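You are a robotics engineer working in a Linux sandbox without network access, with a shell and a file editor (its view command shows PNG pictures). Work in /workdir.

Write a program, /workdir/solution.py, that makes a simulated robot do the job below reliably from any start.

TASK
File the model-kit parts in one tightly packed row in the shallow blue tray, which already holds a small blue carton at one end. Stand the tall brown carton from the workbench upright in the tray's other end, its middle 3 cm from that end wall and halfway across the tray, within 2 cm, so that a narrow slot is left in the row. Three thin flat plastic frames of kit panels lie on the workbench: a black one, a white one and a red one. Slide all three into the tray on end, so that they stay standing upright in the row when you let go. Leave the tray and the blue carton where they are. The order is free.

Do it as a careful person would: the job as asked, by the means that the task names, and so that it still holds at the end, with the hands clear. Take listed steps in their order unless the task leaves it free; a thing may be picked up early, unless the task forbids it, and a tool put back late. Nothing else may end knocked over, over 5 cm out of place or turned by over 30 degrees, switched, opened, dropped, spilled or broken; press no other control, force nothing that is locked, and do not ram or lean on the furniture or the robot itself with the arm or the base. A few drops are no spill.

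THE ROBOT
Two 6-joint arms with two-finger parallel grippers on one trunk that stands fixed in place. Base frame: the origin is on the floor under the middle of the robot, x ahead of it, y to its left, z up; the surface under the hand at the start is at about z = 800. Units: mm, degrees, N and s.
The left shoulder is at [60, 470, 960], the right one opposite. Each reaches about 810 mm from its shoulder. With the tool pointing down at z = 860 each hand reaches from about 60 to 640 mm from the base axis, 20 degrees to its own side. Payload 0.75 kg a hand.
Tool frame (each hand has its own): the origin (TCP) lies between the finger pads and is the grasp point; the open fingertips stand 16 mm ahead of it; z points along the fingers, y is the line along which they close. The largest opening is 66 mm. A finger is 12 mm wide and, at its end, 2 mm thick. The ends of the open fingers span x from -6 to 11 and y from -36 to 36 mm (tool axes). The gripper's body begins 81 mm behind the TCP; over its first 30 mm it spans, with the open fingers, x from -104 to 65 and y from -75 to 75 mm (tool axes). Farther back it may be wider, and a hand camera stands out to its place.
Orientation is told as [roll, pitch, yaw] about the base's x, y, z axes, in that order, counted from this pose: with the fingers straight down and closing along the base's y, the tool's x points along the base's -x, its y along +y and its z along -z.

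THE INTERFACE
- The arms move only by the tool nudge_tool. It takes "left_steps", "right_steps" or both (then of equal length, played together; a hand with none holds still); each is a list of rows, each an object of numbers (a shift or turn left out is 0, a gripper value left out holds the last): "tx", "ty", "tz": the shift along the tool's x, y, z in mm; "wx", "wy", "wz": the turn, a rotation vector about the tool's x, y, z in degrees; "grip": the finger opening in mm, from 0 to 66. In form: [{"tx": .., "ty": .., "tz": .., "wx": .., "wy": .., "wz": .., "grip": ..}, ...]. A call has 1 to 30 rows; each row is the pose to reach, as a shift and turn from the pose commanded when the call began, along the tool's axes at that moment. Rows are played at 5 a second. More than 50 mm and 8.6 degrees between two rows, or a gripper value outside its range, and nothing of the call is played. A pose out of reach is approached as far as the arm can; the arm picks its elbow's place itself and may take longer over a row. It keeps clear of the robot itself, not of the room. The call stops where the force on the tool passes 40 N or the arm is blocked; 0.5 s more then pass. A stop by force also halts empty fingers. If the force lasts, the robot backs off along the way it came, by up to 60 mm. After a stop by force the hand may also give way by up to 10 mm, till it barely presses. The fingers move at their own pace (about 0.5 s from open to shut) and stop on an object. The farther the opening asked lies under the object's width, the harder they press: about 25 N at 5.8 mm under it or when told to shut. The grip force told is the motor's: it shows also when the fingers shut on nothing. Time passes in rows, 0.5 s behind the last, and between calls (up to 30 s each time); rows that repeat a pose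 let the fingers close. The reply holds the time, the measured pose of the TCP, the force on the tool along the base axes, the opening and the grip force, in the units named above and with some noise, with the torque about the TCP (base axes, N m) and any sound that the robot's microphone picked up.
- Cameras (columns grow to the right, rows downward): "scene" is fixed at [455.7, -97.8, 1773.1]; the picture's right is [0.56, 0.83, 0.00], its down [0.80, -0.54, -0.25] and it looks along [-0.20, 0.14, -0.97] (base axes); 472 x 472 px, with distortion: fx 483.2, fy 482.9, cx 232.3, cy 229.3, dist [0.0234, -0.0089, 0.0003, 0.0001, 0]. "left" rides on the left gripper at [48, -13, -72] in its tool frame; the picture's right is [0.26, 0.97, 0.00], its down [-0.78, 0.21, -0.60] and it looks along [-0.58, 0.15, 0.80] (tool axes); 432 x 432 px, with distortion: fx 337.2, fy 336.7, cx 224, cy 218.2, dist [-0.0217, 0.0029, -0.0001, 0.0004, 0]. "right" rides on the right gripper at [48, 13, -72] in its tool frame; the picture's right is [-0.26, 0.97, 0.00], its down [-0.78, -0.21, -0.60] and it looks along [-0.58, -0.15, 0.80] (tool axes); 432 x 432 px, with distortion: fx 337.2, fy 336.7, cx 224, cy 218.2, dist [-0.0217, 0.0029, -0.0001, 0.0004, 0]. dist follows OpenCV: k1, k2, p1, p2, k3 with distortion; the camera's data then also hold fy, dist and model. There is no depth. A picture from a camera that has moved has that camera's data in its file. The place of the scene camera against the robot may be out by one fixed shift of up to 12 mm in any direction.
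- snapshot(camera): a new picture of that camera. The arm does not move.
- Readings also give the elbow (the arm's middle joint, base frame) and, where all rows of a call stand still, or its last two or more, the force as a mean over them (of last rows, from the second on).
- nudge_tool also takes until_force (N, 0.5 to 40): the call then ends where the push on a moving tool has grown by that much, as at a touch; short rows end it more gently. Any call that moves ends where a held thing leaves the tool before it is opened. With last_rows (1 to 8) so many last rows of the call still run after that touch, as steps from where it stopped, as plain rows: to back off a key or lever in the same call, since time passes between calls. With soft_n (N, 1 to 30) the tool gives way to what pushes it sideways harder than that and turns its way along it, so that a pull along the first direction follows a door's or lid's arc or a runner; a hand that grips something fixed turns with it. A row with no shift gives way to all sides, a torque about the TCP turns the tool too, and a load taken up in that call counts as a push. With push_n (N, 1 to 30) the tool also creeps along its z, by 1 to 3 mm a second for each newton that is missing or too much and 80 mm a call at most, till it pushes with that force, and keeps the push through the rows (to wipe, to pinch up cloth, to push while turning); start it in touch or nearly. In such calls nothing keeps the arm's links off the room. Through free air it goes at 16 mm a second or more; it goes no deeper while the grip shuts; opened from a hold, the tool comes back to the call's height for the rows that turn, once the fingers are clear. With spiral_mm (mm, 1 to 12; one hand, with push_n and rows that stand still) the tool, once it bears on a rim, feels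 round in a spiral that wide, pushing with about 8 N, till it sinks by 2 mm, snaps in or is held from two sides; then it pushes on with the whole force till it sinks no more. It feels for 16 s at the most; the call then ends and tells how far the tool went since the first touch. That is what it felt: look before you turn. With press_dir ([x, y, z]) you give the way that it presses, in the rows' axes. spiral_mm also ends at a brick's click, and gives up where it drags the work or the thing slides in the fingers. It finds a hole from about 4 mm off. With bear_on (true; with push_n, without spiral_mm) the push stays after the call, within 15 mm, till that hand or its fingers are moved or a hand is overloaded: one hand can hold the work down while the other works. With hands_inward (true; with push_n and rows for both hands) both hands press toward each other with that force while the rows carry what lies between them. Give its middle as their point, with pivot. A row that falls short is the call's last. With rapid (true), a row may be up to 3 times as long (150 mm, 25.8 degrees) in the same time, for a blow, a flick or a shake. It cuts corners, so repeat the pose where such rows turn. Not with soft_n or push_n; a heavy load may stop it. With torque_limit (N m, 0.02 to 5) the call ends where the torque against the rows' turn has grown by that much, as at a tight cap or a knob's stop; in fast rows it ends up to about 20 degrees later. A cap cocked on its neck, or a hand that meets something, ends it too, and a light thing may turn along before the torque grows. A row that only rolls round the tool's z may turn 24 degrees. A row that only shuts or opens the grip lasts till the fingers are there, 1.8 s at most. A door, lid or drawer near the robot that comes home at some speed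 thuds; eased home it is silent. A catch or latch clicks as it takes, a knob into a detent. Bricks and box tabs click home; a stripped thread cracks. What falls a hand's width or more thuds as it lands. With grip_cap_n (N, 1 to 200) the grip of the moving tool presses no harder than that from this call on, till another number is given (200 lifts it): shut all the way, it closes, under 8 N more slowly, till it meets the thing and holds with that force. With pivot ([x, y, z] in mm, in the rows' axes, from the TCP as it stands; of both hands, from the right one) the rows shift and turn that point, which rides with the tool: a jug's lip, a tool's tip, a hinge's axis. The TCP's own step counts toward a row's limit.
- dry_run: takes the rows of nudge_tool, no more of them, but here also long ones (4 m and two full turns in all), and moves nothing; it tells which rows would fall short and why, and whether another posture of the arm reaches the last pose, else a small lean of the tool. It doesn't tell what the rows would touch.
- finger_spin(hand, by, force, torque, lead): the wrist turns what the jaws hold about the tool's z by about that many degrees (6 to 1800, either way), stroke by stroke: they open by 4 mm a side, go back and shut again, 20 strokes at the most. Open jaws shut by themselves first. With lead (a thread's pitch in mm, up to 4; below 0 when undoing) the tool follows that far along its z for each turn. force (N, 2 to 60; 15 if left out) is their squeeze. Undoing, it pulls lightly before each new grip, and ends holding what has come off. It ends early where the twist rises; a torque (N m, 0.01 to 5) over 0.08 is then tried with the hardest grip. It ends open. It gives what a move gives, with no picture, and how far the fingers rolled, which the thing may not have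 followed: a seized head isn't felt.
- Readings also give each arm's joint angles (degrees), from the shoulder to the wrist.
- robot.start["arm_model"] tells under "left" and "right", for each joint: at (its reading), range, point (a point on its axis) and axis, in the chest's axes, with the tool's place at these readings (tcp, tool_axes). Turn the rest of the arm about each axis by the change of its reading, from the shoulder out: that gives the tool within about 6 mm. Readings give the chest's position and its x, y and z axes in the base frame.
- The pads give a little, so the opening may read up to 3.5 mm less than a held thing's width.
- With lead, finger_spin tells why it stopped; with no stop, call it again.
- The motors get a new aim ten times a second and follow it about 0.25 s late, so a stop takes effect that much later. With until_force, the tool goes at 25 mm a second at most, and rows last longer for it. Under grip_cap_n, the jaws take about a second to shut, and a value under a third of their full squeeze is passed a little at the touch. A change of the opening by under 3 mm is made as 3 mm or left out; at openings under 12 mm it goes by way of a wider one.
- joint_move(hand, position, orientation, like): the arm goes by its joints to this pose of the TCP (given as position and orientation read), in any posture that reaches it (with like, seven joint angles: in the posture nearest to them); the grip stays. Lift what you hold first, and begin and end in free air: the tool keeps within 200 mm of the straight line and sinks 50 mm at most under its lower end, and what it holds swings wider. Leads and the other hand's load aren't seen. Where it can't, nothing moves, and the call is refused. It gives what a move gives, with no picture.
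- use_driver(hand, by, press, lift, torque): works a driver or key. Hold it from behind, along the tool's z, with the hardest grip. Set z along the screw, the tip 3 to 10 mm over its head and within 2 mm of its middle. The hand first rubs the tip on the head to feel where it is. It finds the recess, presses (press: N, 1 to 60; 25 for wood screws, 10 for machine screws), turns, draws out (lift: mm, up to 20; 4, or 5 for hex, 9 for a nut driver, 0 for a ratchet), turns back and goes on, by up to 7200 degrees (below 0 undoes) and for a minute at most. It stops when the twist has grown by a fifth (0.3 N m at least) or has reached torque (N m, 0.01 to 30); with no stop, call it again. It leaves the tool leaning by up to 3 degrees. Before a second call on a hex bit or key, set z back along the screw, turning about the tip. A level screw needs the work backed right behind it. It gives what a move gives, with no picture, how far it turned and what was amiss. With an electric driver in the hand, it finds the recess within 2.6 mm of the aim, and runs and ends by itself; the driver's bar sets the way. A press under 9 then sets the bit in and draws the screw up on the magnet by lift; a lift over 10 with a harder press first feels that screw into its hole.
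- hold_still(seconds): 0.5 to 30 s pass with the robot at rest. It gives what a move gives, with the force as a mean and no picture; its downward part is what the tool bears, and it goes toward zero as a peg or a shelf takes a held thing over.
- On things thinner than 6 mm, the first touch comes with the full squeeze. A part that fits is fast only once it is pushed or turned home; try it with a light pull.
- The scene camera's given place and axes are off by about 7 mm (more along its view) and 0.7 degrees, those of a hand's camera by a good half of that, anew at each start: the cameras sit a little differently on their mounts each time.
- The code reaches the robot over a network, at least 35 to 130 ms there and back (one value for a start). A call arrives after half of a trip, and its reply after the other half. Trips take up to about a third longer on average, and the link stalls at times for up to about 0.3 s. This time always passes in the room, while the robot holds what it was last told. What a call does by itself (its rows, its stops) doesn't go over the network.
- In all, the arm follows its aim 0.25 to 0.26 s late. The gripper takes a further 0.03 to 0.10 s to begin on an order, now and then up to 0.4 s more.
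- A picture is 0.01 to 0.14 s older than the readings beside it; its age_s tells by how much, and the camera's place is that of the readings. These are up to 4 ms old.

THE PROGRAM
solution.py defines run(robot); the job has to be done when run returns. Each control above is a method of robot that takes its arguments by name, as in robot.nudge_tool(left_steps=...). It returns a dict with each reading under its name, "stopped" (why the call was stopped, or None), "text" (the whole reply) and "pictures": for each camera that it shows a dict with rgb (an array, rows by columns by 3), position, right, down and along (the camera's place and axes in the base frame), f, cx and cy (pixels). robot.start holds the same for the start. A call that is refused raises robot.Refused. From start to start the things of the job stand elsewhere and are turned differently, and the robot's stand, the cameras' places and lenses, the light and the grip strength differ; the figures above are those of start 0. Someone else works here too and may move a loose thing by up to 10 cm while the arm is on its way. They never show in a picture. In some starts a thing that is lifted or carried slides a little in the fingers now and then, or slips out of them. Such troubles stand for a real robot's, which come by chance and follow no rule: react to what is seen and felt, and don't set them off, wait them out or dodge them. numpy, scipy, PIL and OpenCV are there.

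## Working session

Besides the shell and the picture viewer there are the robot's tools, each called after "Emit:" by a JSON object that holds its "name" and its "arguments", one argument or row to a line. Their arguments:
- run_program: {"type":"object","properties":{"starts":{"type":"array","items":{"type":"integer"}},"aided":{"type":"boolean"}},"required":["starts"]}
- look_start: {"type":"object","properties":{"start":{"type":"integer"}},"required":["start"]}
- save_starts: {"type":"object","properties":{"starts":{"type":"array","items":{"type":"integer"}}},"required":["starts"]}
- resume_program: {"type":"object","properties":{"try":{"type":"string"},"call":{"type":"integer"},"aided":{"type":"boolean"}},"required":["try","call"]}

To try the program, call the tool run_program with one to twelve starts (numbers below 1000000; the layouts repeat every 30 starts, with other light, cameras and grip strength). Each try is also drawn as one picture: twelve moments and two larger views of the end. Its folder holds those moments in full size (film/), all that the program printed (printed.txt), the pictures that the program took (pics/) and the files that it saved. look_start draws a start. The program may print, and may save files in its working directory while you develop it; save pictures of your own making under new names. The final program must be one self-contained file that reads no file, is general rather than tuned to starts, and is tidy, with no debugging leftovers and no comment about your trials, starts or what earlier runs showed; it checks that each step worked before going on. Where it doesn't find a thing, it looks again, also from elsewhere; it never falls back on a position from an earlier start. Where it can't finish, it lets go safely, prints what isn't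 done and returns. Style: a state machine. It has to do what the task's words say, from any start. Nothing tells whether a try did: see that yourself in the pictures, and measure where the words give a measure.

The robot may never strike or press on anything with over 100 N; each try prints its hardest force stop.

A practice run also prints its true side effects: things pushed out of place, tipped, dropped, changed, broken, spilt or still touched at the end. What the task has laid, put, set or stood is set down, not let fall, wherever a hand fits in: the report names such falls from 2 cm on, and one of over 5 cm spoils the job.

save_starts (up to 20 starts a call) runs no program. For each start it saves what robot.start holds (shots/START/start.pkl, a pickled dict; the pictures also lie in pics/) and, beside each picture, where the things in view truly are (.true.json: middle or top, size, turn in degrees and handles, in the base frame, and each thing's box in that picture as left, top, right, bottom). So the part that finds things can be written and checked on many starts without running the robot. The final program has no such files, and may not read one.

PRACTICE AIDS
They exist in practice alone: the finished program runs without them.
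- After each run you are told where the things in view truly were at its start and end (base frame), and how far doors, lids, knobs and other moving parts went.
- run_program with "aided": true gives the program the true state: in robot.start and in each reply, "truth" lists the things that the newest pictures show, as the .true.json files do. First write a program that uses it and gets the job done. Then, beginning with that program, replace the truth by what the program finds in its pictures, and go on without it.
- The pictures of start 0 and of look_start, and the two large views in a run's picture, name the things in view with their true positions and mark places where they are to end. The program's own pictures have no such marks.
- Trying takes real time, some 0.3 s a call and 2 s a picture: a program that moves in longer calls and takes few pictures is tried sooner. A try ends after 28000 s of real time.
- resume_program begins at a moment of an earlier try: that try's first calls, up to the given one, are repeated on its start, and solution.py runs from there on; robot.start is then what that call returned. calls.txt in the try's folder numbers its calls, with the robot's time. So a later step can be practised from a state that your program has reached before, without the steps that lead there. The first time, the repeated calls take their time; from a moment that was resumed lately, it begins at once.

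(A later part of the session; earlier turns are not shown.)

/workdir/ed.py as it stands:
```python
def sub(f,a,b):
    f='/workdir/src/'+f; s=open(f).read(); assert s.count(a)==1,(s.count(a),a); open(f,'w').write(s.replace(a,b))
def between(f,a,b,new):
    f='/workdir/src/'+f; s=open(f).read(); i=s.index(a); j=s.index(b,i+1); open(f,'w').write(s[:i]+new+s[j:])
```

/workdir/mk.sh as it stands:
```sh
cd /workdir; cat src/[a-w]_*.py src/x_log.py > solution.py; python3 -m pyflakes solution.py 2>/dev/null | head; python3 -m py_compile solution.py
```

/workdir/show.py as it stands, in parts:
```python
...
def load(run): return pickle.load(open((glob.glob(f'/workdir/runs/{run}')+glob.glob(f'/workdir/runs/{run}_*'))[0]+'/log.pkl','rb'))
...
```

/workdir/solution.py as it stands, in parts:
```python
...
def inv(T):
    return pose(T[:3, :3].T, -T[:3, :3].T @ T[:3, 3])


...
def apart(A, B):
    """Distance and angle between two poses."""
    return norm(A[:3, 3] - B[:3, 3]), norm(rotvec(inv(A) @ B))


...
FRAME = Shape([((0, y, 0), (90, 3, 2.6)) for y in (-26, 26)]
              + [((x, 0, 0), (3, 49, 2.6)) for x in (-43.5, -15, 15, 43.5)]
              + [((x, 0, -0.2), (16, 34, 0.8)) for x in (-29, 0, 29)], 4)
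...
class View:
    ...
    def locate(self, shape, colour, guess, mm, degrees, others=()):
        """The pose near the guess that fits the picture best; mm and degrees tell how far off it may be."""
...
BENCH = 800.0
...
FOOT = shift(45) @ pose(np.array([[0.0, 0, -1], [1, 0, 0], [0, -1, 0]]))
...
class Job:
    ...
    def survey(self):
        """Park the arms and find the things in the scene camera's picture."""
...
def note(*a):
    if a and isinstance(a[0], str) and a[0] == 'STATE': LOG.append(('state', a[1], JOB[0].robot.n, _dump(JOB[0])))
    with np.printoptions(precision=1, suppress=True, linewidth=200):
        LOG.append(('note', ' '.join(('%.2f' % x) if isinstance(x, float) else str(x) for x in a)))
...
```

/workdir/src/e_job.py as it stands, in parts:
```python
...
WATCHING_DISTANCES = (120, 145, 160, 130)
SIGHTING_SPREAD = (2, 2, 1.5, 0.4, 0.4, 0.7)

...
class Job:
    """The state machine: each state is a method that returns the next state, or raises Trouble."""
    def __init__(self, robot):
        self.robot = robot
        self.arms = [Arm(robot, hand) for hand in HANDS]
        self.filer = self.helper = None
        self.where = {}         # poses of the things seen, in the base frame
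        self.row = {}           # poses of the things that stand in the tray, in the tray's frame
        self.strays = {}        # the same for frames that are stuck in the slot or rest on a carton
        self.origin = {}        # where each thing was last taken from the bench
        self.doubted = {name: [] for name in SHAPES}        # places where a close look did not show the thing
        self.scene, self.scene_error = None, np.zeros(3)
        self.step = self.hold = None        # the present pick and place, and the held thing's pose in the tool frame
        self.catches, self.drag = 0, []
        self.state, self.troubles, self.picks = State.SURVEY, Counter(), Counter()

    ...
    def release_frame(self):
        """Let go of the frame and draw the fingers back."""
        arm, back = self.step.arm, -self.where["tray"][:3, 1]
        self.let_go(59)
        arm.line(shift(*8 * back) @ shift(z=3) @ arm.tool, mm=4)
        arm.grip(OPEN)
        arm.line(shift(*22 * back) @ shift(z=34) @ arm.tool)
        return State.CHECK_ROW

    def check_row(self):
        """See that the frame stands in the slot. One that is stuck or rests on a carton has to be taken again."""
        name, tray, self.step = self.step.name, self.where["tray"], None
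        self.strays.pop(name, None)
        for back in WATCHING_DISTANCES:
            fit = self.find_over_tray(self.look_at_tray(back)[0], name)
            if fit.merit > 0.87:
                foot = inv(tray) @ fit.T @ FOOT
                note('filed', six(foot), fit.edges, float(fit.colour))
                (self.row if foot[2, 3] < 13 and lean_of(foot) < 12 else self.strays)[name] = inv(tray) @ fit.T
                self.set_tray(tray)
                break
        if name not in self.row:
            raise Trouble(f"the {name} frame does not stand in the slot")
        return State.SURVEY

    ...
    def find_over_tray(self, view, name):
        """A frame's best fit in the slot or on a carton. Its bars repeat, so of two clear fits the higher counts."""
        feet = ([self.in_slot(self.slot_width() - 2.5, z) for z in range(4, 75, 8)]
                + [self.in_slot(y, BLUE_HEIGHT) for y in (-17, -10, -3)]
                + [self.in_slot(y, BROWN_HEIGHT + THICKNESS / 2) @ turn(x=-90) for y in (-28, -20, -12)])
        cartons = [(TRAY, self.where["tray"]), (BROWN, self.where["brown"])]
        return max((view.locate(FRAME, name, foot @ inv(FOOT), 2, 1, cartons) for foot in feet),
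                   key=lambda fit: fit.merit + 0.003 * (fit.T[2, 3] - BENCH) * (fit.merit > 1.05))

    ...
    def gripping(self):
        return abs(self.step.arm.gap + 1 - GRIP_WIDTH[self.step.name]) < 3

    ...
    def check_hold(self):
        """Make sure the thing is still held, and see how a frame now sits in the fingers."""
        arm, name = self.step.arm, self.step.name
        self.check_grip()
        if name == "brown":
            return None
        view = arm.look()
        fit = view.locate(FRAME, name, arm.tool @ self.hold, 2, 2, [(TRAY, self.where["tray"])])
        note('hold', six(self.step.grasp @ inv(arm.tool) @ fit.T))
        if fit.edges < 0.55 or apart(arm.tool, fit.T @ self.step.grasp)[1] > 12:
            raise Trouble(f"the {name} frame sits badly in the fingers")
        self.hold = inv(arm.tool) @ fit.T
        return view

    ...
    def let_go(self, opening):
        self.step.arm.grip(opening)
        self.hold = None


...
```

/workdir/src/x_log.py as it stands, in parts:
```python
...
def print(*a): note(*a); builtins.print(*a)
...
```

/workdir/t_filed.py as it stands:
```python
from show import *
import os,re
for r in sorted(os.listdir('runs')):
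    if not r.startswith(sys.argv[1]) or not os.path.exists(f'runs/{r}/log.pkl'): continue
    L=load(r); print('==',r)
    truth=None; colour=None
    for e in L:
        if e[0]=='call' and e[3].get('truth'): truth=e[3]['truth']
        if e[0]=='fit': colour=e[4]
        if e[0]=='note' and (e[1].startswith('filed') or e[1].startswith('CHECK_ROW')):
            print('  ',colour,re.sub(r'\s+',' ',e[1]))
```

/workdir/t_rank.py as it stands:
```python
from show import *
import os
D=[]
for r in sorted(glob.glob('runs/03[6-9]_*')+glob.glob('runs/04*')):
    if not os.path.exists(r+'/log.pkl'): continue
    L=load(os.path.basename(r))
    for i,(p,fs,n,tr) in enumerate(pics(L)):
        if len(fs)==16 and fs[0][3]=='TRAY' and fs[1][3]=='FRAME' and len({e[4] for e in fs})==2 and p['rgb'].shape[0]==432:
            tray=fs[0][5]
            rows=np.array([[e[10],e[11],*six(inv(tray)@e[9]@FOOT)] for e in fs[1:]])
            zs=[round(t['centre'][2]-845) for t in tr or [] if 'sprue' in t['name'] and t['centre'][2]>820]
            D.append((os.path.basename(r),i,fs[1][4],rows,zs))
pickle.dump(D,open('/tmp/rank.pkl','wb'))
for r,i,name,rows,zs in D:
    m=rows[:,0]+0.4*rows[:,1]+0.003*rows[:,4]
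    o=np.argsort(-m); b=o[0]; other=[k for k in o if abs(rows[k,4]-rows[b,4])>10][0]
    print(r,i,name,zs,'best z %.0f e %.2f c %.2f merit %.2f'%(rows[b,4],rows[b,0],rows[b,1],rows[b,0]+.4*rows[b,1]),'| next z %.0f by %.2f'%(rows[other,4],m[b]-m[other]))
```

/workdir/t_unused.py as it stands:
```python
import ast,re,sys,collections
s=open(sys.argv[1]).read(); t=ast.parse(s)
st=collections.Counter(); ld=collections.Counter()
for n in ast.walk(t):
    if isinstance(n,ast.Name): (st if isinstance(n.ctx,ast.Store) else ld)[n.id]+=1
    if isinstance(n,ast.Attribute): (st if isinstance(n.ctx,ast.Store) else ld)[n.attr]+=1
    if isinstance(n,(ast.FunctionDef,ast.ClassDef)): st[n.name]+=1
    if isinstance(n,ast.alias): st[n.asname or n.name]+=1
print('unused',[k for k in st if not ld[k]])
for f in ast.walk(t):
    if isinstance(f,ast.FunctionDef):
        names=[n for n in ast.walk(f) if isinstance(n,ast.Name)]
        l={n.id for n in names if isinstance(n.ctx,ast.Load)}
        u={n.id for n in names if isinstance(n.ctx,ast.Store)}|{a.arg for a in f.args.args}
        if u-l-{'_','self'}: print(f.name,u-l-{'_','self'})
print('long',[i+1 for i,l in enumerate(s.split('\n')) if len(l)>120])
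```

```bash
cd /workdir && cat > /tmp/h.py <<'E'
from show import *
import os
R=[]
for r in sorted(glob.glob('runs/02[12]_*')+glob.glob('runs/03[3467]_*')):
    L=load(os.path.basename(r))
    for a,b in zip(L,L[1:]):
        if b[0]=='note' and b[1].startswith('hold') and a[0]=='fit': R.append((round(a[10]+.4*a[11],2),round(a[10],2),round(float(a[11]),2),a[4],os.path.basename(r),b[1]))
R.sort(); print(len(R)); 
for x in R[:14]: print(*x)
E
PYTHONPATH=. python3 /tmp/h.py
```

```text
Traceback (most recent call last):
  File "/tmp/h.py", line 1, in <module>
    from show import *
  File "/workdir/show.py", line 1, in <module>
    from dev import *
  File "/workdir/dev.py", line 3, in <module>
    if not f.split('/')[-1].startswith(('x_','z_')): exec(compile(open(f).read(),f,'exec'))
                                                     ~~~~^^^^^^^^^^^^^^^^^^^^^^^^^^^^^^^^^^
  File "/workdir/src/a_geom.py", line 7, in <module>
    import cv2
ModuleNotFoundError: No module named 'cv2'
```

```bash
cd /workdir && cp /tmp/h.py t_hold.py && python3 t_hold.py
```

```text
1959
0.6 0.36 0.61 white 036_start0 hold [ 4.7  1.3  5.1 -0.4  4.3 -1.7]
0.62 0.44 0.45 red 037_start207 hold [-2.  -1.3 -8.6  0.1  5.6  0.1]
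0.65 0.47 0.44 black 021_start61 hold [ 0.6 -0.9 -6.7 -0.   7.7  0.8]
0.86 0.49 0.93 red 037_start207 hold [-3.2 -0.5 -0.5  0.1  0.6 -0.6]
0.88 0.53 0.88 black 037_start206 hold [-0.3 -0.  -1.9  0.1  1.6  0.1]
0.88 0.8 0.2 white 037_start211 hold [ 4.8 -0.1 -3.1  0.2  4.5  0.2]
0.9 0.84 0.16 white 037_start211 hold [ 6.1 -0.  -3.7  0.1  4.   0.1]
0.92 0.8 0.31 white 037_start207 hold [ 0.  -0.1 -3.4  0.   4.2 -0.2]
0.92 0.84 0.2 white 022_start74 hold [ 0.4 -0.3 -0.3 -0.3  0.4 -0.6]
0.93 0.57 0.89 black 037_start206 hold [ 0.8 -0.2 -1.4  0.1  1.  -0.2]
0.93 0.82 0.27 white 034_start99 hold [-1.6 -0.1 -0.5 -0.1  0.1 -0.1]
0.93 0.83 0.26 white 037_start208 hold [-1.5  0.5 -0.6  0.   0.2  0.9]
0.93 0.86 0.17 white 037_start208 hold [-1.3  0.5 -0.7  0.1  0.   1. ]
0.94 0.86 0.2 white 034_start98 hold [ 2.4 -0.9 -0.6  0.4  0.4 -1. ]
```

```bash
cd /workdir && cat > /tmp/e.py <<'E'
from ed import *
sub('e_job.py','if fit.edges < 0.55 or apart(arm.tool','if fit.merit < 0.75 or apart(arm.tool')
E
PYTHONPATH=. python3 /tmp/e.py && sh mk.sh && cat > hook_hide.py <<'E'
_find0 = Job.find
def _case(s): return ('black', 'brown', 'tray', 'red')[int(abs(sum(s.robot.start['left_position']) + sum(s.robot.start['right_position'])) * 10) % 4]
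def _find(self, view, name, degrees):
    if view.size[0] == 472 and name == _case(self): return None
    return _find0(self, view, name, degrees)
Job.find = _find
_fin0 = Job.finish
def _fin(s): print('hidden:', _case(s)); _fin0(s)
Job.finish = _fin
E
cat hook_hide.py >> solution.py; python3 - <<'E'
import pickle
for i in range(40):
    s=pickle.load(open(f'/workdir/shots/{i}/start.pkl','rb'))
    print(i,('black', 'brown', 'tray', 'red')[int(abs(sum(s['left_position']) + sum(s['right_position'])) * 10) % 4],end='; ')
E
```

```text
0 black; 1 tray; 2 brown; 3 black; 4 brown; 5 tray; 6 red; 7 red; 8 brown; 9 tray; 10 tray; 11 brown; 12 brown; 13 red; 14 black; 15 red; 16 tray; 17 brown; 18 black; 19 brown; 20 red; 21 black; 22 tray; 23 black; 24 brown; 25 black; 26 brown; 27 red; 28 red; 29 brown; 30 tray; 31 red; 32 red; 33 black; 34 black; 35 red; 36 red; 37 tray; 38 brown; 39 brown; 
```

Emit:
{"name": "run_program", "arguments": {
  "starts": [0,1,2,6],
  "aided": true
}}

```text
start 0: the program ran to its end; ended at 520 s after 353 calls; force stops 0; side effects: none; picture: runs/038_start0/film.png
truly, at the start (base frame, mm): box of model ballast middle [413.0, 262.0, 845.0], turned 0.0 degrees; sprue of kit panels middle [405.0, -192.0, 801.0], turned 55.0 degrees; helping-hands stand middle [650.0, 86.0, 851.0], turned -91.0 degrees; sprue of kit panels middle [274.0, 143.0, 801.0], turned -66.0 degrees; sprue of kit panels middle [328.0, 344.0, 801.0], turned -77.0 degrees; box of model diodes middle [400.0, -30.0, 839.0], turned -90.0 degrees; parts tray middle [400.0, 0.0, 812.0], turned -90.0 degrees; notched model roof middle [570.0, 350.0, 810.0], turned -84.0 degrees; small craft mat middle [554.0, -72.0, 803.0], turned -90.0 degrees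; magnifier middle [569.0, 85.0, 856.0], turned to -0.2 degrees (shut -5.0, open 95.0); spare clamp pin middle [629.0, 169.0, 851.0], turned to -0.0 degrees (shut -50.0, open 50.0); spare-clamp wing nut middle [639.0, 169.0, 863.0], turned to -0.0 degrees (shut -180.0, open 90.0); clip wing nut middle [647.0, 37.0, 895.0], turned to 0.0 degrees (shut -180.0, open 90.0); stand cross bar middle [650.0, 97.0, 876.0], turned to -0.0 degrees (shut -60.0, open 60.0); model entrance steps middle [530.0, 510.0, 806.0], turned -86.0 degrees; clip arm middle [664.0, 26.0, 921.0], turned to -0.0 degrees (shut -60.0, open 60.0)
truly, at the end (base frame, mm): box of model ballast middle [403.0, 36.0, 849.0], turned -1.0 degrees; sprue of kit panels middle [402.0, 0.0, 849.0], turned 179.0 degrees; helping-hands stand middle [650.0, 86.0, 851.0], turned -91.0 degrees; sprue of kit panels middle [402.0, 8.0, 849.0], turned 180.0 degrees; sprue of kit panels middle [400.0, 5.0, 849.0], turned 179.0 degrees; model wall panel middle [410.0, -700.0, 801.0], turned -90.0 degrees; sponge middle [290.0, -780.0, 816.0]; wire spool middle [609.0, -679.0, 815.0], turned 60.0 degrees; model platform panel middle [410.0, -860.0, 801.0], turned -90.0 degrees; art brush middle [500.0, -820.0, 805.0], turned -92.0 degrees; notched model roof middle [570.0, 350.0, 810.0], turned -84.0 degrees; art brush middle [530.0, -820.0, 805.0], turned -87.0 degrees
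truly, parts that move: magnifier turns from -5 (shut) to 95 (open) degrees: -0.2 at the start, -0.2 to -0.2 on the way, -0.2 at the end; spare clamp pin turns from -50 (shut) to 50 (open) degrees: -0 at the start, -0 to -0 on the way, -0 at the end; spare-clamp wing nut turns from -180 (shut) to 90 (open) degrees: -0 at the start, -0 to -0 on the way, -0 at the end; clip wing nut turns from -180 (shut) to 90 (open) degrees: 0 at the start, 0 to 0 on the way, 0 at the end; stand cross bar turns from -60 (shut) to 60 (open) degrees: -0 at the start, -0 to -0 on the way, -0 at the end; clip arm turns from -60 (shut) to 60 (open) degrees: -0 at the start, -0 to -0 on the way, -0 at the end; crocodile clip turns from 0 (shut) to 26 (open) degrees: -0.1 at the start, -0.1 to -0.1 on the way, -0.1 at the end; bar wing nut turns from -180 (shut) to 90 (open) degrees: -0 at the start, -0 to -0 on the way, -0 at the end
hidden: black
The row is complete.

start 1: the program ran to its end; ended at 898 s after 625 calls; force stops 0; side effects: none; picture: runs/038_start1/film.png
truly, at the start (base frame, mm): box of model ballast middle [528.0, 209.0, 845.0], turned 0.0 degrees; parts tray top [450.0, 0.0, 804.0], turned -90.0 degrees; sprue of kit panels middle [320.0, -224.0, 801.0], turned 13.0 degrees; helping-hands stand middle [700.0, 86.0, 851.0], turned -92.0 degrees; sprue of kit panels middle [359.0, 147.0, 801.0], turned 8.0 degrees; sprue of kit panels middle [354.0, 378.0, 801.0], turned 172.0 degrees; box of model diodes middle [450.0, -30.0, 839.0], turned -90.0 degrees; parts tray middle [450.0, 0.0, 812.0], turned -90.0 degrees; notched model roof middle [620.0, 350.0, 810.0], turned -84.0 degrees; small craft mat middle [604.0, -72.0, 803.0],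 turned -90.0 degrees; model entrance steps middle [580.0, 510.0, 806.0], turned -86.0 degrees; magnifier middle [619.0, 84.0, 856.0], turned to -0.2 degrees (shut -5.0, open 95.0); green circuit board middle [675.0, 452.0, 801.0], turned -98.0 degrees; magnifier wing nut middle [676.0, 80.0, 886.0], turned to 0.0 degrees (shut -180.0, open 90.0); clip wing nut middle [697.0, 37.0, 895.0], turned to 0.0 degrees (shut -180.0, open 90.0); clip arm middle [714.0, 26.0, 921.0], turned to -0.0 degrees (shut -60.0, open 60.0)
truly, at the end (base frame, mm): box of model ballast middle [454.0, 34.0, 849.0], turned -1.0 degrees; sprue of kit panels middle [455.0, 6.0, 849.0], turned 179.0 degrees; helping-hands stand middle [700.0, 86.0, 851.0], turned -92.0 degrees; sprue of kit panels middle [452.0, 3.0, 849.0], turned 179.0 degrees; sprue of kit panels middle [453.0, -2.0, 849.0], turned -1.0 degrees; model wall panel middle [460.0, -700.0, 801.0], turned -90.0 degrees; sponge middle [340.0, -780.0, 816.0]; model entrance steps middle [580.0, 510.0, 806.0], turned -86.0 degrees; wire spool middle [580.0, 766.0, 815.0], turned 10.0 degrees; model platform panel middle [460.0, -860.0, 801.0], turned -90.0 degrees; cotton rag middle [403.0, 878.0, 801.0], its own corners [[296.0, 975.0, 801.0], [304.0, 777.0, 801.0], [503.0, 785.0, 801.0], [495.0, 982.0, 801.0]], 100% lying open
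truly, parts that move: magnifier turns from -5 (shut) to 95 (open) degrees: -0.2 at the start, -0.2 to -0.2 on the way, -0.2 at the end; magnifier wing nut turns from -180 (shut) to 90 (open) degrees: 0 at the start, 0 to 0 on the way, 0 at the end; clip wing nut turns from -180 (shut) to 90 (open) degrees: 0 at the start, 0 to 0 on the way, 0 at the end; clip arm turns from -60 (shut) to 60 (open) degrees: -0 at the start, -0 to -0 on the way, -0 at the end; stand cross bar turns from -60 (shut) to 60 (open) degrees: -0 at the start, -0 to -0 on the way, -0 at the end; bar wing nut turns from -180 (shut) to 90 (open) degrees: -0 at the start, -0 to -0 on the way, -0 at the end; crocodile clip turns from 0 (shut) to 26 (open) degrees: -0.1 at the start, -0.1 to -0.1 on the way, -0.1 at the end; pliers handle turns from 0 (shut) to 50 (open) degrees: 34 at the start, 34 to 34 on the way, 34 at the end
STAND_CARTON: the brown carton is held up on the tray's rim
APPROACH: the left camera does not show the brown one where it was
CHECK_ROW: the black frame does not stand in the slot
CHECK_ROW: the black frame does not stand in the slot
hidden: tray
The row is complete.

start 2: the program ran to its end; ended at 561 s after 380 calls; force stops 0; side effects: none; picture: runs/038_start2/film.png
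truly, at the start (base frame, mm): box of model ballast middle [410.0, 165.0, 845.0], turned 0.0 degrees; sprue of kit panels middle [264.0, -339.0, 801.0], turned 3.0 degrees; helping-hands stand middle [650.0, 36.0, 851.0], turned -91.0 degrees; sprue of kit panels middle [269.0, 29.0, 801.0], turned -40.0 degrees; sprue of kit panels middle [325.0, 339.0, 801.0], turned -39.0 degrees; box of model diodes middle [400.0, -80.0, 839.0], turned -90.0 degrees; parts tray middle [400.0, -50.0, 812.0], turned -90.0 degrees; small craft mat middle [554.0, -122.0, 803.0], turned -90.0 degrees; magnifier middle [569.0, 35.0, 856.0], turned to -0.2 degrees (shut -5.0, open 95.0); magnifier wing nut middle [625.0, 31.0, 886.0], turned to 0.0 degrees (shut -180.0, open 90.0); clip wing nut middle [647.0, -13.0, 895.0], turned to 0.0 degrees (shut -180.0, open 90.0); clip arm middle [664.0, -24.0, 921.0], turned to -0.0 degrees (shut -60.0, open 60.0); spare clamp pin middle [629.0, 119.0, 851.0], turned to -0.0 degrees (shut -50.0, open 50.0); wired light strip middle [676.0, -32.0, 947.0], turned -97.0 degrees; spare-clamp wing nut middle [639.0, 119.0, 863.0], turned to -0.0 degrees (shut -180.0, open 90.0); yellow strip lead middle [665.0, -151.0, 881.0]
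truly, at the end (base frame, mm): box of model ballast middle [403.0, -12.0, 849.0], turned 0.0 degrees; parts tray top [402.0, -49.0, 804.0], turned -90.0 degrees; sprue of kit panels middle [402.0, -39.0, 849.0], turned 0.0 degrees; helping-hands stand middle [650.0, 36.0, 851.0], turned -91.0 degrees; sprue of kit panels middle [403.0, -42.0, 849.0], turned 180.0 degrees; sprue of kit panels middle [403.0, -46.0, 849.0], turned 180.0 degrees; model wall panel middle [410.0, -750.0, 801.0], turned -90.0 degrees; model entrance steps middle [530.0, 460.0, 806.0], turned -86.0 degrees; sponge middle [290.0, -830.0, 816.0]; wire spool middle [609.0, -729.0, 815.0], turned 60.0 degrees
truly, parts that move: magnifier turns from -5 (shut) to 95 (open) degrees: -0.2 at the start, -0.2 to -0.2 on the way, -0.2 at the end; magnifier wing nut turns from -180 (shut) to 90 (open) degrees: 0 at the start, 0 to 0 on the way, 0 at the end; clip wing nut turns from -180 (shut) to 90 (open) degrees: 0 at the start, 0 to 0 on the way, 0 at the end; clip arm turns from -60 (shut) to 60 (open) degrees: -0 at the start, -0 to -0 on the way, -0 at the end; spare clamp pin turns from -50 (shut) to 50 (open) degrees: -0 at the start, -0 to -0 on the way, -0 at the end; spare-clamp wing nut turns from -180 (shut) to 90 (open) degrees: -0 at the start, -0 to -0 on the way, -0 at the end; crocodile clip turns from 0 (shut) to 26 (open) degrees: -0.1 at the start, -0.1 to -0.1 on the way, -0.1 at the end; stand cross bar turns from -60 (shut) to 60 (open) degrees: -0 at the start, -0 to -0 on the way, -0 at the end
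hidden: brown
The row is complete.

start 6: the program ran to its end; ended at 595 s after 393 calls; force stops 0; side effects: none; picture: runs/038_start6/film.png
truly, at the start (base frame, mm): box of model ballast middle [448.0, 107.0, 845.0], turned 0.0 degrees; parts tray top [400.0, -50.0, 804.0], turned -90.0 degrees; sprue of kit panels middle [237.0, -154.0, 801.0], turned -167.0 degrees; helping-hands stand middle [650.0, 36.0, 851.0], turned -92.0 degrees; sprue of kit panels middle [264.0, 125.0, 801.0], turned 128.0 degrees; sprue of kit panels middle [277.0, 272.0, 801.0], turned 81.0 degrees; box of model diodes middle [400.0, -80.0, 839.0], turned -90.0 degrees; parts tray middle [400.0, -50.0, 812.0], turned -90.0 degrees; notched model roof middle [570.0, 300.0, 810.0], turned -84.0 degrees; magnifier middle [569.0, 34.0, 856.0], turned to -0.2 degrees (shut -5.0, open 95.0); spare clamp pin middle [629.0, 119.0, 851.0], turned to -0.0 degrees (shut -50.0, open 50.0); spare-clamp wing nut middle [639.0, 119.0, 863.0], turned to -0.0 degrees (shut -180.0, open 90.0); magnifier wing nut middle [625.0, 30.0, 886.0], turned to 0.0 degrees (shut -180.0, open 90.0); stand cross bar middle [650.0, 47.0, 876.0], turned to -0.0 degrees (shut -60.0, open 60.0); model entrance steps middle [530.0, 460.0, 806.0], turned -86.0 degrees; small craft mat middle [554.0, -122.0, 803.0], turned -90.0 degrees
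truly, at the end (base frame, mm): box of model ballast middle [404.0, -14.0, 849.0], turned -1.0 degrees; sprue of kit panels middle [404.0, -41.0, 849.0], turned -1.0 degrees; helping-hands stand middle [650.0, 36.0, 851.0], turned -92.0 degrees; sprue of kit panels middle [405.0, -44.0, 849.0], turned -1.0 degrees; sprue of kit panels middle [405.0, -48.0, 849.0], turned -1.0 degrees; model wall panel middle [410.0, -750.0, 801.0], turned -90.0 degrees; model entrance steps middle [530.0, 460.0, 806.0], turned -86.0 degrees; sponge middle [290.0, -830.0, 816.0]; cotton rag middle [353.0, 828.0, 801.0], its own corners [[246.0, 925.0, 801.0], [254.0, 727.0, 801.0], [453.0, 735.0, 801.0], [445.0, 932.0, 801.0]], 100% lying open; wire spool middle [608.0, -729.0, 815.0], turned 60.0 degrees; soldering iron middle [702.0, 485.0, 842.0], turned -90.0 degrees
truly, parts that move: magnifier turns from -5 (shut) to 95 (open) degrees: -0.2 at the start, -0.2 to -0.2 on the way, -0.2 at the end; spare clamp pin turns from -50 (shut) to 50 (open) degrees: -0 at the start, -0 to -0 on the way, -0 at the end; spare-clamp wing nut turns from -180 (shut) to 90 (open) degrees: -0 at the start, -0 to -0 on the way, -0 at the end; magnifier wing nut turns from -180 (shut) to 90 (open) degrees: 0 at the start, 0 to 0 on the way, 0 at the end; stand cross bar turns from -60 (shut) to 60 (open) degrees: -0 at the start, -0 to -0 on the way, -0 at the end; clip wing nut turns from -180 (shut) to 90 (open) degrees: 0 at the start, 0 to 0 on the way, 0 at the end; clip arm turns from -60 (shut) to 60 (open) degrees: -0 at the start, -0 to -0 on the way, -0 at the end; pliers handle turns from 0 (shut) to 50 (open) degrees: 34 at the start, 34 to 34 on the way, 34 at the end
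hidden: red
The row is complete.
```

```bash
cd /workdir && sh mk.sh; python3 t_filed.py 038_start1; python3 show.py 038_start1 | cut -c1-230 | sed -n '1,34p'
```

```text
== 038_start1
   black filed [ 3.7 4. 15.7 1. 0.1 -0.4] 0.77 0.97
   black CHECK_ROW: the black frame does not stand in the slot
   black filed [ 1.9 1.1 17. -0.9 0.2 -0. ] 0.72 0.96
   black CHECK_ROW: the black frame does not stand in the slot
   black filed [ 1.6 2.1 7.1 1.1 0.3 -0. ] 0.65 0.87
   white filed [ 1.1 4.3 9.9 -0.2 0.2 -0.3] 0.89 0.56
   red filed [ 1.2 2.8 3.1 -0.4 -0.1 -0.3] 0.72 0.99
 | SURVEY
#0 c4 | white [367 156 97] 0.91 0.85 | red [363 387 82] 0.91 0.92 | black [326 -212 102] 0.95 0.94 | brown [535 216 0] 0.74 1.00 | SEARCH
#1 c7 <blue 0.47 0.06>
#2 c10 <blue 0.69 0.29> <blue 0.77 0.42> <blue 0.52 0.25> <blue 0.71 0.38>
#3 c13 <blue 0.47 0.20> <blue 0.97 0.85> <blue 0.38 0.55> <blue 0.45 0.22> <blue 0.97 0.85> | tray [462 -6 0] 0.97 0.85 | INSPECT
#4 c20 <blue 0.89 0.89> <blue 0.54 0.93> | [-0.7 3.8 0.6] [16. 3.7 -1.6]
#5 c26 <blue 0.85 0.86> <blue 0.53 0.64> | [-2.7 -1. 0.9] [11. -11.8 -1.2] | [456.2 -2. ] | SURVEY
#6 c29 | white [360 160 97] 0.92 0.85 | red [356 391 83] 0.91 0.93 | black [320 -208 102] 0.93 0.94 | brown [529 221 0] 0.74 1.00 | PLAN | step brown left STAND_CARTON 1.00 25 [450 49 0] | APPROACH
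#7 c33 <blue 0.92 0.98> | [-1. 17.8 3.7]
#8 c37 <brown 0.98 1.00> | [-4.4 8.2 1.6]
#9 c40 <brown 0.96 1.00> | [-1.3 3.9 0.4] | miss [-2.2 1.2 20. -0.8 0.5 0.4]
#10 c43 <brown 0.93 1.00> | [-1.6 4.1 0.4] | miss [-0.3 -0.7 0.2 -0.4 0.2 0. ] | GRASP | STAND_CARTON
#11 c49 <blue 0.90 0.98> <brown 0.78 0.53> | carton [-5.4 44.3 40.6 0.3 -0.1 -0.2] [450.5 12.3]
#12 c52 <blue 0.89 0.97> <brown 0.68 0.54> | carton [-1.3 31.5 35.9 0. -0.1 0.1] [450.6 12.3]
#13 c57 <blue 0.89 0.97> <brown 0.68 0.55> | carton [0.6 31.4 32. -0.2 -0.3 -0.2] [450.6 12.3] | STAND_CARTON: the brown carton is held up on the tray's rim | RECOVER | LAY_DOWN | down [6.1 1.2 -0.4 -0. -1.4 -0.5] [-5.7 2.8 -3.6] 
#14 c87 | white [361 160 97] 0.91 0.86 | red [356 391 82] 0.94 0.93 | black [320 -208 102] 0.93 0.94 | upset [0.72, 0.9] 1.08 | brown [532 225 0] 0.68 1.00 | PLAN | step brown left STAND_CARTON 1.00 25 [451 49 0] | APPROACH
#15 c91 <blue 0.92 0.96> | [-0.2 14.8 0.7]
#16 c95 <brown 0.32 0.22> | APPROACH: the left camera does not show the brown one where it was | RECOVER | SURVEY
#17 c103 | white [361 160 97] 0.90 0.84 | red [357 391 82] 0.92 0.95 | black [320 -208 102] 0.92 0.93 | upset [0.81, 0.94] 1.02 | brown [485 305 -2] 0.67 0.85 | PLAN | step brown left STAND_CARTON 1.00 25 [451 49 0] | APPROACH
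#18 c107 <blue 0.83 0.92> | [-0.2 6. 0.8]
#19 c110 <blue 0.92 0.85> | [-0.4 6.5 1.1]
#20 c113 <brown 0.93 1.00> | [-0.2 7. 1.1]
#21 c116 <brown 0.98 1.00> | [0.1 1.7 0.1] | miss [1.1 -0.6 20.1 -0.7 0. -0.2]
#22 c119 <brown 0.91 1.00> | [0.7 2.3 -0.1] | miss [-0.5 -0.6 -0.8 -0.3 0.4 -0.2] | GRASP | STAND_CARTON
#23 c125 <blue 0.89 0.82> <brown 0.78 0.53> | carton [-3.4 48. 40.4 0.4 -0.2 2.1] [450.6 12.3]
#24 c128 <blue 0.88 0.81> <brown 0.78 0.53> | carton [-0.7 31.5 35. -0.1 0. -0.5] [450.7 12.3]
#25 c131 <blue 0.88 0.81> <brown 0.74 0.53> | carton [0.7 31.3 32.3 -0. -0.1 -0.6] [450.5 12.3]
#26 c138 <blue 0.85 0.81> <brown 0.67 0.61> | carton [1. 29.1 17. -0.2 -0.2 -0.8] [450.6 12.3]
#27 c141 <blue 0.86 0.80> <brown 0.66 0.59> | carton [-0.8 39.7 2.4 0.1 0.8 -0.4] [450.6 12.2] | RELEASE_CARTON
#28 c153 <blue 0.87 0.80> <brown 0.87 0.81> | carton [0.7 36.5 4. -0. 0.1 -0.4] [452.8 11.2] | SURVEY
#29 c156 | white [360 160 97] 0.93 0.85 | red [356 391 82] 0.90 0.90 | black [320 -208 102] 0.95 0.92 | PLAN | step black right OFFER_FRAME 0.97 30 None | APPROACH
#30 c160 <black 0.92 0.88> | [-0.1 -0.9 -2. ]
#31 c163 <black 0.93 0.95> | [1. -0.3 -1.8] | miss [-1.2 -1. 16.4 -0. 0.5 0.4]
#32 c166 <black 0.93 0.98> | [0.9 -0.6 -1.7] | miss [-0.9 -1. -0.2 -0.2 0.1 -0.1] | GRASP
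```

```bash
cd /workdir && cat cl.py; python3 cl.py 038_start1 left 53:62; python3 cl.py 038_start1 left 129:138; python3 t_rank.py | grep 038_; python3 show.py 038_start1 | cut -c1-200 | sed -n '42,62p'
```

```text
from show import *
L=load(sys.argv[1]); h=sys.argv[2]; ids=eval('np.r_['+sys.argv[3]+']')
for e in L:
    if e[0]=='call' and e[4] in ids and h+'_position' in e[3]:
        r=e[3]; print(e[4],e[1][:5],len(e[2].get(h+'_steps',[])),r['time'],r[h+'_position'],r[h+'_orientation'],r[h+'_force'],r[h+'_finger_gap'],r[h+'_finger_force'],[l for l in r['text'].split('\n') if 'sound' in l or 'heard' in l])
53 nudge 1 108.0 [445.7, 16.1, 928.1] [-0.3, -28.3, -3.1] [-9.0, 12.9, -0.7] 48.5 15.4 []
54 nudge 1 108.8 [445.8, 15.8, 930.4] [-1.0, -28.5, -2.9] [16.2, -26.5, -0.9] 48.5 15.5 []
55 nudge 1 109.6 [445.7, 18.4, 927.5] [-0.4, -28.3, -3.2] [4.6, -9.0, 4.9] 48.5 15.4 []
56 hold_ 0 110.6 [445.9, 18.8, 927.2] [-0.3, -28.4, -3.3] [4.3, -7.9, 4.5] 48.5 14.7 []
58 nudge 2 112.5 [446.9, 17.5, 926.7] [-0.7, -28.6, -3.3] [3.2, -7.1, 5.3] 48.5 15.4 []
59 nudge 2 113.5 [446.6, 17.3, 925.4] [-0.8, -28.6, -3.3] [4.2, -8.7, 6.0] 48.5 15.3 []
60 nudge 2 114.4 [446.4, 17.2, 923.6] [-1.0, -28.6, -3.1] [4.0, -7.3, 5.5] 48.5 15.2 []
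61 nudge 2 115.4 [446.9, 16.6, 922.1] [-1.3, -28.7, -3.0] [1.8, -5.7, 7.6] 48.5 15.6 []
129 nudge 1 231.3 [445.5, 14.0, 927.3] [-0.2, -27.8, -4.1] [-14.5, 22.8, -2.9] 48.5 15.7 []
130 hold_ 0 232.3 [445.6, 14.1, 927.3] [-0.2, -27.8, -4.1] [-13.8, 21.7, -3.7] 48.5 15.8 []
132 nudge 2 234.2 [446.4, 13.0, 923.5] [-0.2, -28.0, -4.0] [-3.8, 6.9, 1.6] 48.5 16.3 []
133 nudge 2 235.1 [446.4, 12.2, 923.1] [-0.4, -28.1, -4.0] [0.4, 0.0, 4.2] 48.5 15.8 []
134 nudge 2 236.1 [446.4, 11.9, 921.0] [-0.5, -28.1, -4.1] [4.5, -6.4, 4.9] 48.5 16.2 []
135 nudge 2 237.0 [445.6, 12.1, 917.7] [-0.5, -28.0, -4.2] [3.0, -6.9, 5.8] 48.5 16.0 []
136 nudge 2 238.0 [445.6, 12.1, 912.2] [-0.5, -27.9, -4.2] [3.8, -7.2, 5.9] 48.5 15.8 []
137 hold_ 0 239.0 [445.5, 12.1, 912.0] [-0.5, -27.9, -4.2] [4.4, -5.6, 5.2] 48.5 15.5 []
038_start0 28 white [4] best z 7 e 0.65 c 0.71 merit 0.94 | next z 91 by 0.20
038_start0 49 red [4, 4] best z 2 e 0.48 c 0.94 merit 0.86 | next z 92 by 0.12
038_start0 50 red [4, 4] best z 6 e 0.64 c 0.91 merit 1.00 | next z 89 by 0.21
038_start0 67 black [4, 4, 4] best z 3 e 0.56 c 0.99 merit 0.95 | next z 15 by 0.10
038_start1 43 black [4] best z 16 e 0.77 c 0.97 merit 1.16 | next z 4 by 0.07
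038_start1 58 black [4] best z 17 e 0.72 c 0.96 merit 1.10 | next z 4 by 0.01
038_start1 72 black [4] best z 7 e 0.65 c 0.87 merit 1.00 | next z 89 by 0.13
038_start1 93 white [4, 4] best z 10 e 0.89 c 0.56 merit 1.12 | next z 21 by 0.22
038_start1 116 red [4, 4, 4] best z 3 e 0.72 c 0.99 merit 1.11 | next z 91 by 0.28
038_start2 29 black [4] best z 5 e 0.90 c 1.00 merit 1.30 | next z 16 by 0.14
038_start2 50 white [4, 4] best z 5 e 0.93 c 0.44 merit 1.11 | next z 92 by 0.29
038_start2 71 red [4, 4, 4] best z 4 e 0.78 c 0.99 merit 1.18 | next z 87 by 0.25
038_start6 29 black [4] best z 7 e 0.63 c 0.90 merit 1.00 | next z 91 by 0.16
038_start6 50 white [4, 4] best z 4 e 0.91 c 0.53 merit 1.13 | next z 15 by 0.20
038_start6 74 red [4, 4, 4] best z 4 e 0.72 c 0.97 merit 1.11 | next z 91 by 0.18
#40 c206 <black 0.89 0.94> | hold [-0.1 0.3 -0.5 -0. -0. 0.4] <blue 0.92 0.98> | [-0.3 2. -0.4] | edge -1.72 1.96 | foot [0.5 5. 44.2 0.2 -0.2 -0. ]
#41 c214 <black 0.90 0.87> | hold [-0.2 0.3 -0.6 0. 0.5 0.5] <blue 0.91 0.97> | [-0.3 1.9 -0.2] | edge -1.78 -0.90 | foot [-0.5 2.2 22.3 0.1 0.3 -0.1]
#42 c221 <black 0.93 0.72> | hold [0. 0.2 -0.7 -0.2 0.1 0.2] <blue 0.93 0.97> | [-0.4 1.6 0.3] | edge -1.75 0.99 | foot [-1.4 4. 8.8 -0.3 0.4 0.4] | CLOSE_ROW | RELEASE_FRAME | CHECK_ROW
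#43 c231 <blue 0.91 0.88> | [-0.2 4.3 0.3] <black 0.78 0.87> <black 0.64 0.91> <black 0.77 0.97> <black 0.64 0.88> <black 0.39 0.53> <black 0.32 0.55> <black 0.41 0.50> <black 0.34 0.50> <black 0.28 0
#44 c234 | white [361 160 97] 0.93 0.85 | red [357 391 82] 0.93 0.93 | PLAN | step black right OFFER_FRAME 0.82 30 None | APPROACH
#45 c238 <black 0.88 0.96> | [1.3 -4.8 10.6]
#46 c241 <black 0.81 0.93> | [0.4 -3.8 9.8] | miss [-13.1 2.8 22.2 0.1 0.8 0.6]
#47 c244 <black 0.74 0.90> | [0.6 -4. 10.4] | miss [-0. -0.7 -0.3 0.1 -0.1 0.1] | GRASP
#48 c247 <black 0.86 0.89> | [0.4 -3.9 10.4] | touch [-1. 0.9 -1.7 0.2 0.1 0. ] -1.67
#49 c251 <black 0.88 0.93> | hold [-0. 0.3 1.6 0.3 -0.3 0.5] | OFFER_FRAME
#50 c255 <black 0.91 1.00> | hold [0.1 0.3 1.5 0.2 -0.4 0.4] <blue 0.82 0.97> | [-0.4 0.9 -1. ] | foot [-0.8 -15.5 115.6 0.1 0.1 -0.4]
#51 c258 <black 0.93 0.97> | hold [-0.1 0.3 1.5 0.2 -0.1 0.5] <blue 0.93 0.97> | [-0.5 3.2 -0.7] | foot [0.4 -7.4 85.9 0.8 -0.2 0. ] | AIM_FRAME
#52 c264 <black 0.91 1.00> | hold [0.1 0.3 1.6 0.3 -0.4 0.5] <blue 0.89 0.98> | [-0.6 3.3 -0.9] | edge -1.47 5.73 | foot [-1. 7.2 78. -0.2 0.1 0.3] | SLIDE_FRAME
#53 c269 <black 0.89 0.99> | hold [0.1 0.3 1.6 0.2 -0.4 0.5] <blue 0.91 0.98> | [-0.5 2.9 -1. ] | edge -1.68 4.45 | foot [-1.9 7.4 70. -0.1 0.3 0.4]
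#54 c273 <black 0.90 0.99> | hold [0.1 0.3 1.6 0.2 -0.4 0.4] <blue 0.93 0.98> | [-0.6 3.2 -0.7] | edge -1.39 1.92 | foot [-0.8 4.6 67.1 -0.3 0.3 0.3]
#55 c282 <black 0.89 0.90> | hold [-0. 0.3 1.6 0.3 -0.3 0.5] <blue 0.93 0.98> | [-0.9 2.4 -1.1] | edge -1.67 0.33 | foot [0.5 3.3 45.3 0.1 -0.1 -0.2]
#56 c292 <black 0.88 0.90> | hold [0.2 0.3 1.7 0.4 -0.7 0.5] <blue 0.91 0.97> | [-0.8 2.1 -1.1] | edge -1.83 1.52 | foot [0.7 4.7 23. -0.3 -0.2 -0.2]
#57 c299 <black 0.90 0.75> | hold [-0.2 0.2 1.4 0.2 0.2 0.3] <blue 0.93 0.97> | [-1. 2.2 -0.8] | edge -1.72 1.73 | foot [-0.6 4.7 9.4 0.6 0.4 0.1] | CLOSE_ROW | RELEASE_FRAME | CHECK_ROW
#58 c309 <blue 0.92 0.84> | [-0.3 4.4 -0.4] <black 0.78 0.87> <black 0.63 0.95> <black 0.72 0.96> <black 0.63 0.90> <black 0.52 0.54> <black 0.44 0.54> <black 0.38 0.56> <black 0.31 0.40> <black 0.33 
#59 c312 | white [361 160 97] 0.91 0.84 | red [357 392 83] 0.93 0.91 | PLAN | step black right OFFER_FRAME 0.84 30 None | APPROACH
#60 c316 <black 0.92 0.84> | [0.7 -4. 12.9]
```

```bash
cd /workdir && cat > /tmp/e.py <<'E'
from ed import *
sub('e_job.py','''        return max((view.locate(FRAME, name, foot @ inv(FOOT), 2, 1, cartons) for foot in feet),
                   key=lambda fit: fit.merit + 0.003 * (fit.T[2, 3] - BENCH) * (fit.merit > 1.05))''',
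'''        fits = (view.locate(FRAME, name, foot @ inv(FOOT), 2, 1, cartons) for foot in feet)
        home = next(fits)
        if home.merit > SEEN_IN_ROW and not self.slipped:
            return home
        return max(home, *fits, key=lambda fit: fit.merit + 0.003 * (fit.T[2, 3] - BENCH) * (fit.merit > 1.05))''')
sub('e_job.py','if fit.merit > 0.87:','if fit.merit > SEEN_IN_ROW:')
sub('e_job.py','SIGHTING_SPREAD = (','SEEN_IN_ROW = 0.87      # least merit of the fit to a frame that the cartons mostly hide\nSIGHTING_SPREAD = (')
sub('e_job.py','''        self.let_go(59)
''','''        self.slipped = not self.gripping()
        self.let_go(59)
''')
sub('e_job.py','''        self.catches, self.drag = 0, []
        self.state,''','''        self.catches, self.drag, self.slipped = 0, [], False
        self.state,''')
E
PYTHONPATH=. python3 /tmp/e.py && sh mk.sh && grep -n "slipped" solution.py
```

```text
980:        self.catches, self.drag, self.slipped = 0, [], False
1234:        self.slipped = not self.gripping()
1364:        if home.merit > SEEN_IN_ROW and not self.slipped:
```

```bash
cd /workdir && cat > header.txt <<'E'
"""File the model-kit parts in one row in the blue tray.

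The scene camera finds the things. The hand cameras fit edge models to them, and so correct the soft arms.
One hand stands the brown carton against the tray's free end while the other one watches. That other hand then
pinches each frame by its edges, hangs it upright and slides it into the slot between the cartons. A frame that
it cannot take where it lies is first laid on a better spot. A step that fails leads to RECOVER and a new survey.
"""
E
cat > final.sh <<'E'
cd /workdir; (cat header.txt; cat src/[a-w]_*.py | grep -v "note(") | sed -e :a -e '/^\n*$/{$d;N;ba' -e '}' > solution.py; python3 -m py_compile solution.py; python3 t_unused.py solution.py; wc -l solution.py
E
sh final.sh; grep -n "six(\|pickle\|open(\|truth" solution.py; head -24 solution.py; tail -5 solution.py
```

```text
unused ['__init__', '__lt__', 'survey', 'search', 'inspect', 'plan', 'approach', 'lay_down', 'right_carton', 'stand_carton', 'release_carton', 'offer_frame', 'aim_frame', 'slide_frame', 'close_row', 'release_frame', 'check_row', 'recover', '_']
long []
1497 solution.py
"""File the model-kit parts in one row in the blue tray.

The scene camera finds the things. The hand cameras fit edge models to them, and so correct the soft arms.
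One hand stands the brown carton against the tray's free end while the other one watches. That other hand then
pinches each frame by its edges, hangs it upright and slides it into the slot between the cartons. A frame that
it cannot take where it lies is first laid on a better spot. A step that fails leads to RECOVER and a new survey.
"""
from collections import Counter
from contextlib import suppress
from dataclasses import dataclass, replace
from enum import Enum
from itertools import product

import cv2
import numpy as np
from scipy.ndimage import map_coordinates
from scipy.optimize import least_squares
from scipy.spatial.transform import Rotation

State = Enum("State", "SURVEY SEARCH INSPECT PLAN APPROACH GRASP LAY_DOWN RIGHT_CARTON STAND_CARTON RELEASE_CARTON "
                      "OFFER_FRAME AIM_FRAME SLIDE_FRAME CLOSE_ROW RELEASE_FRAME CHECK_ROW RECOVER FINISH")

# ---------------------------------------------------------------- geometry (mm, degrees)

        self.hold = None


def run(robot):
    Job(robot).run()
```

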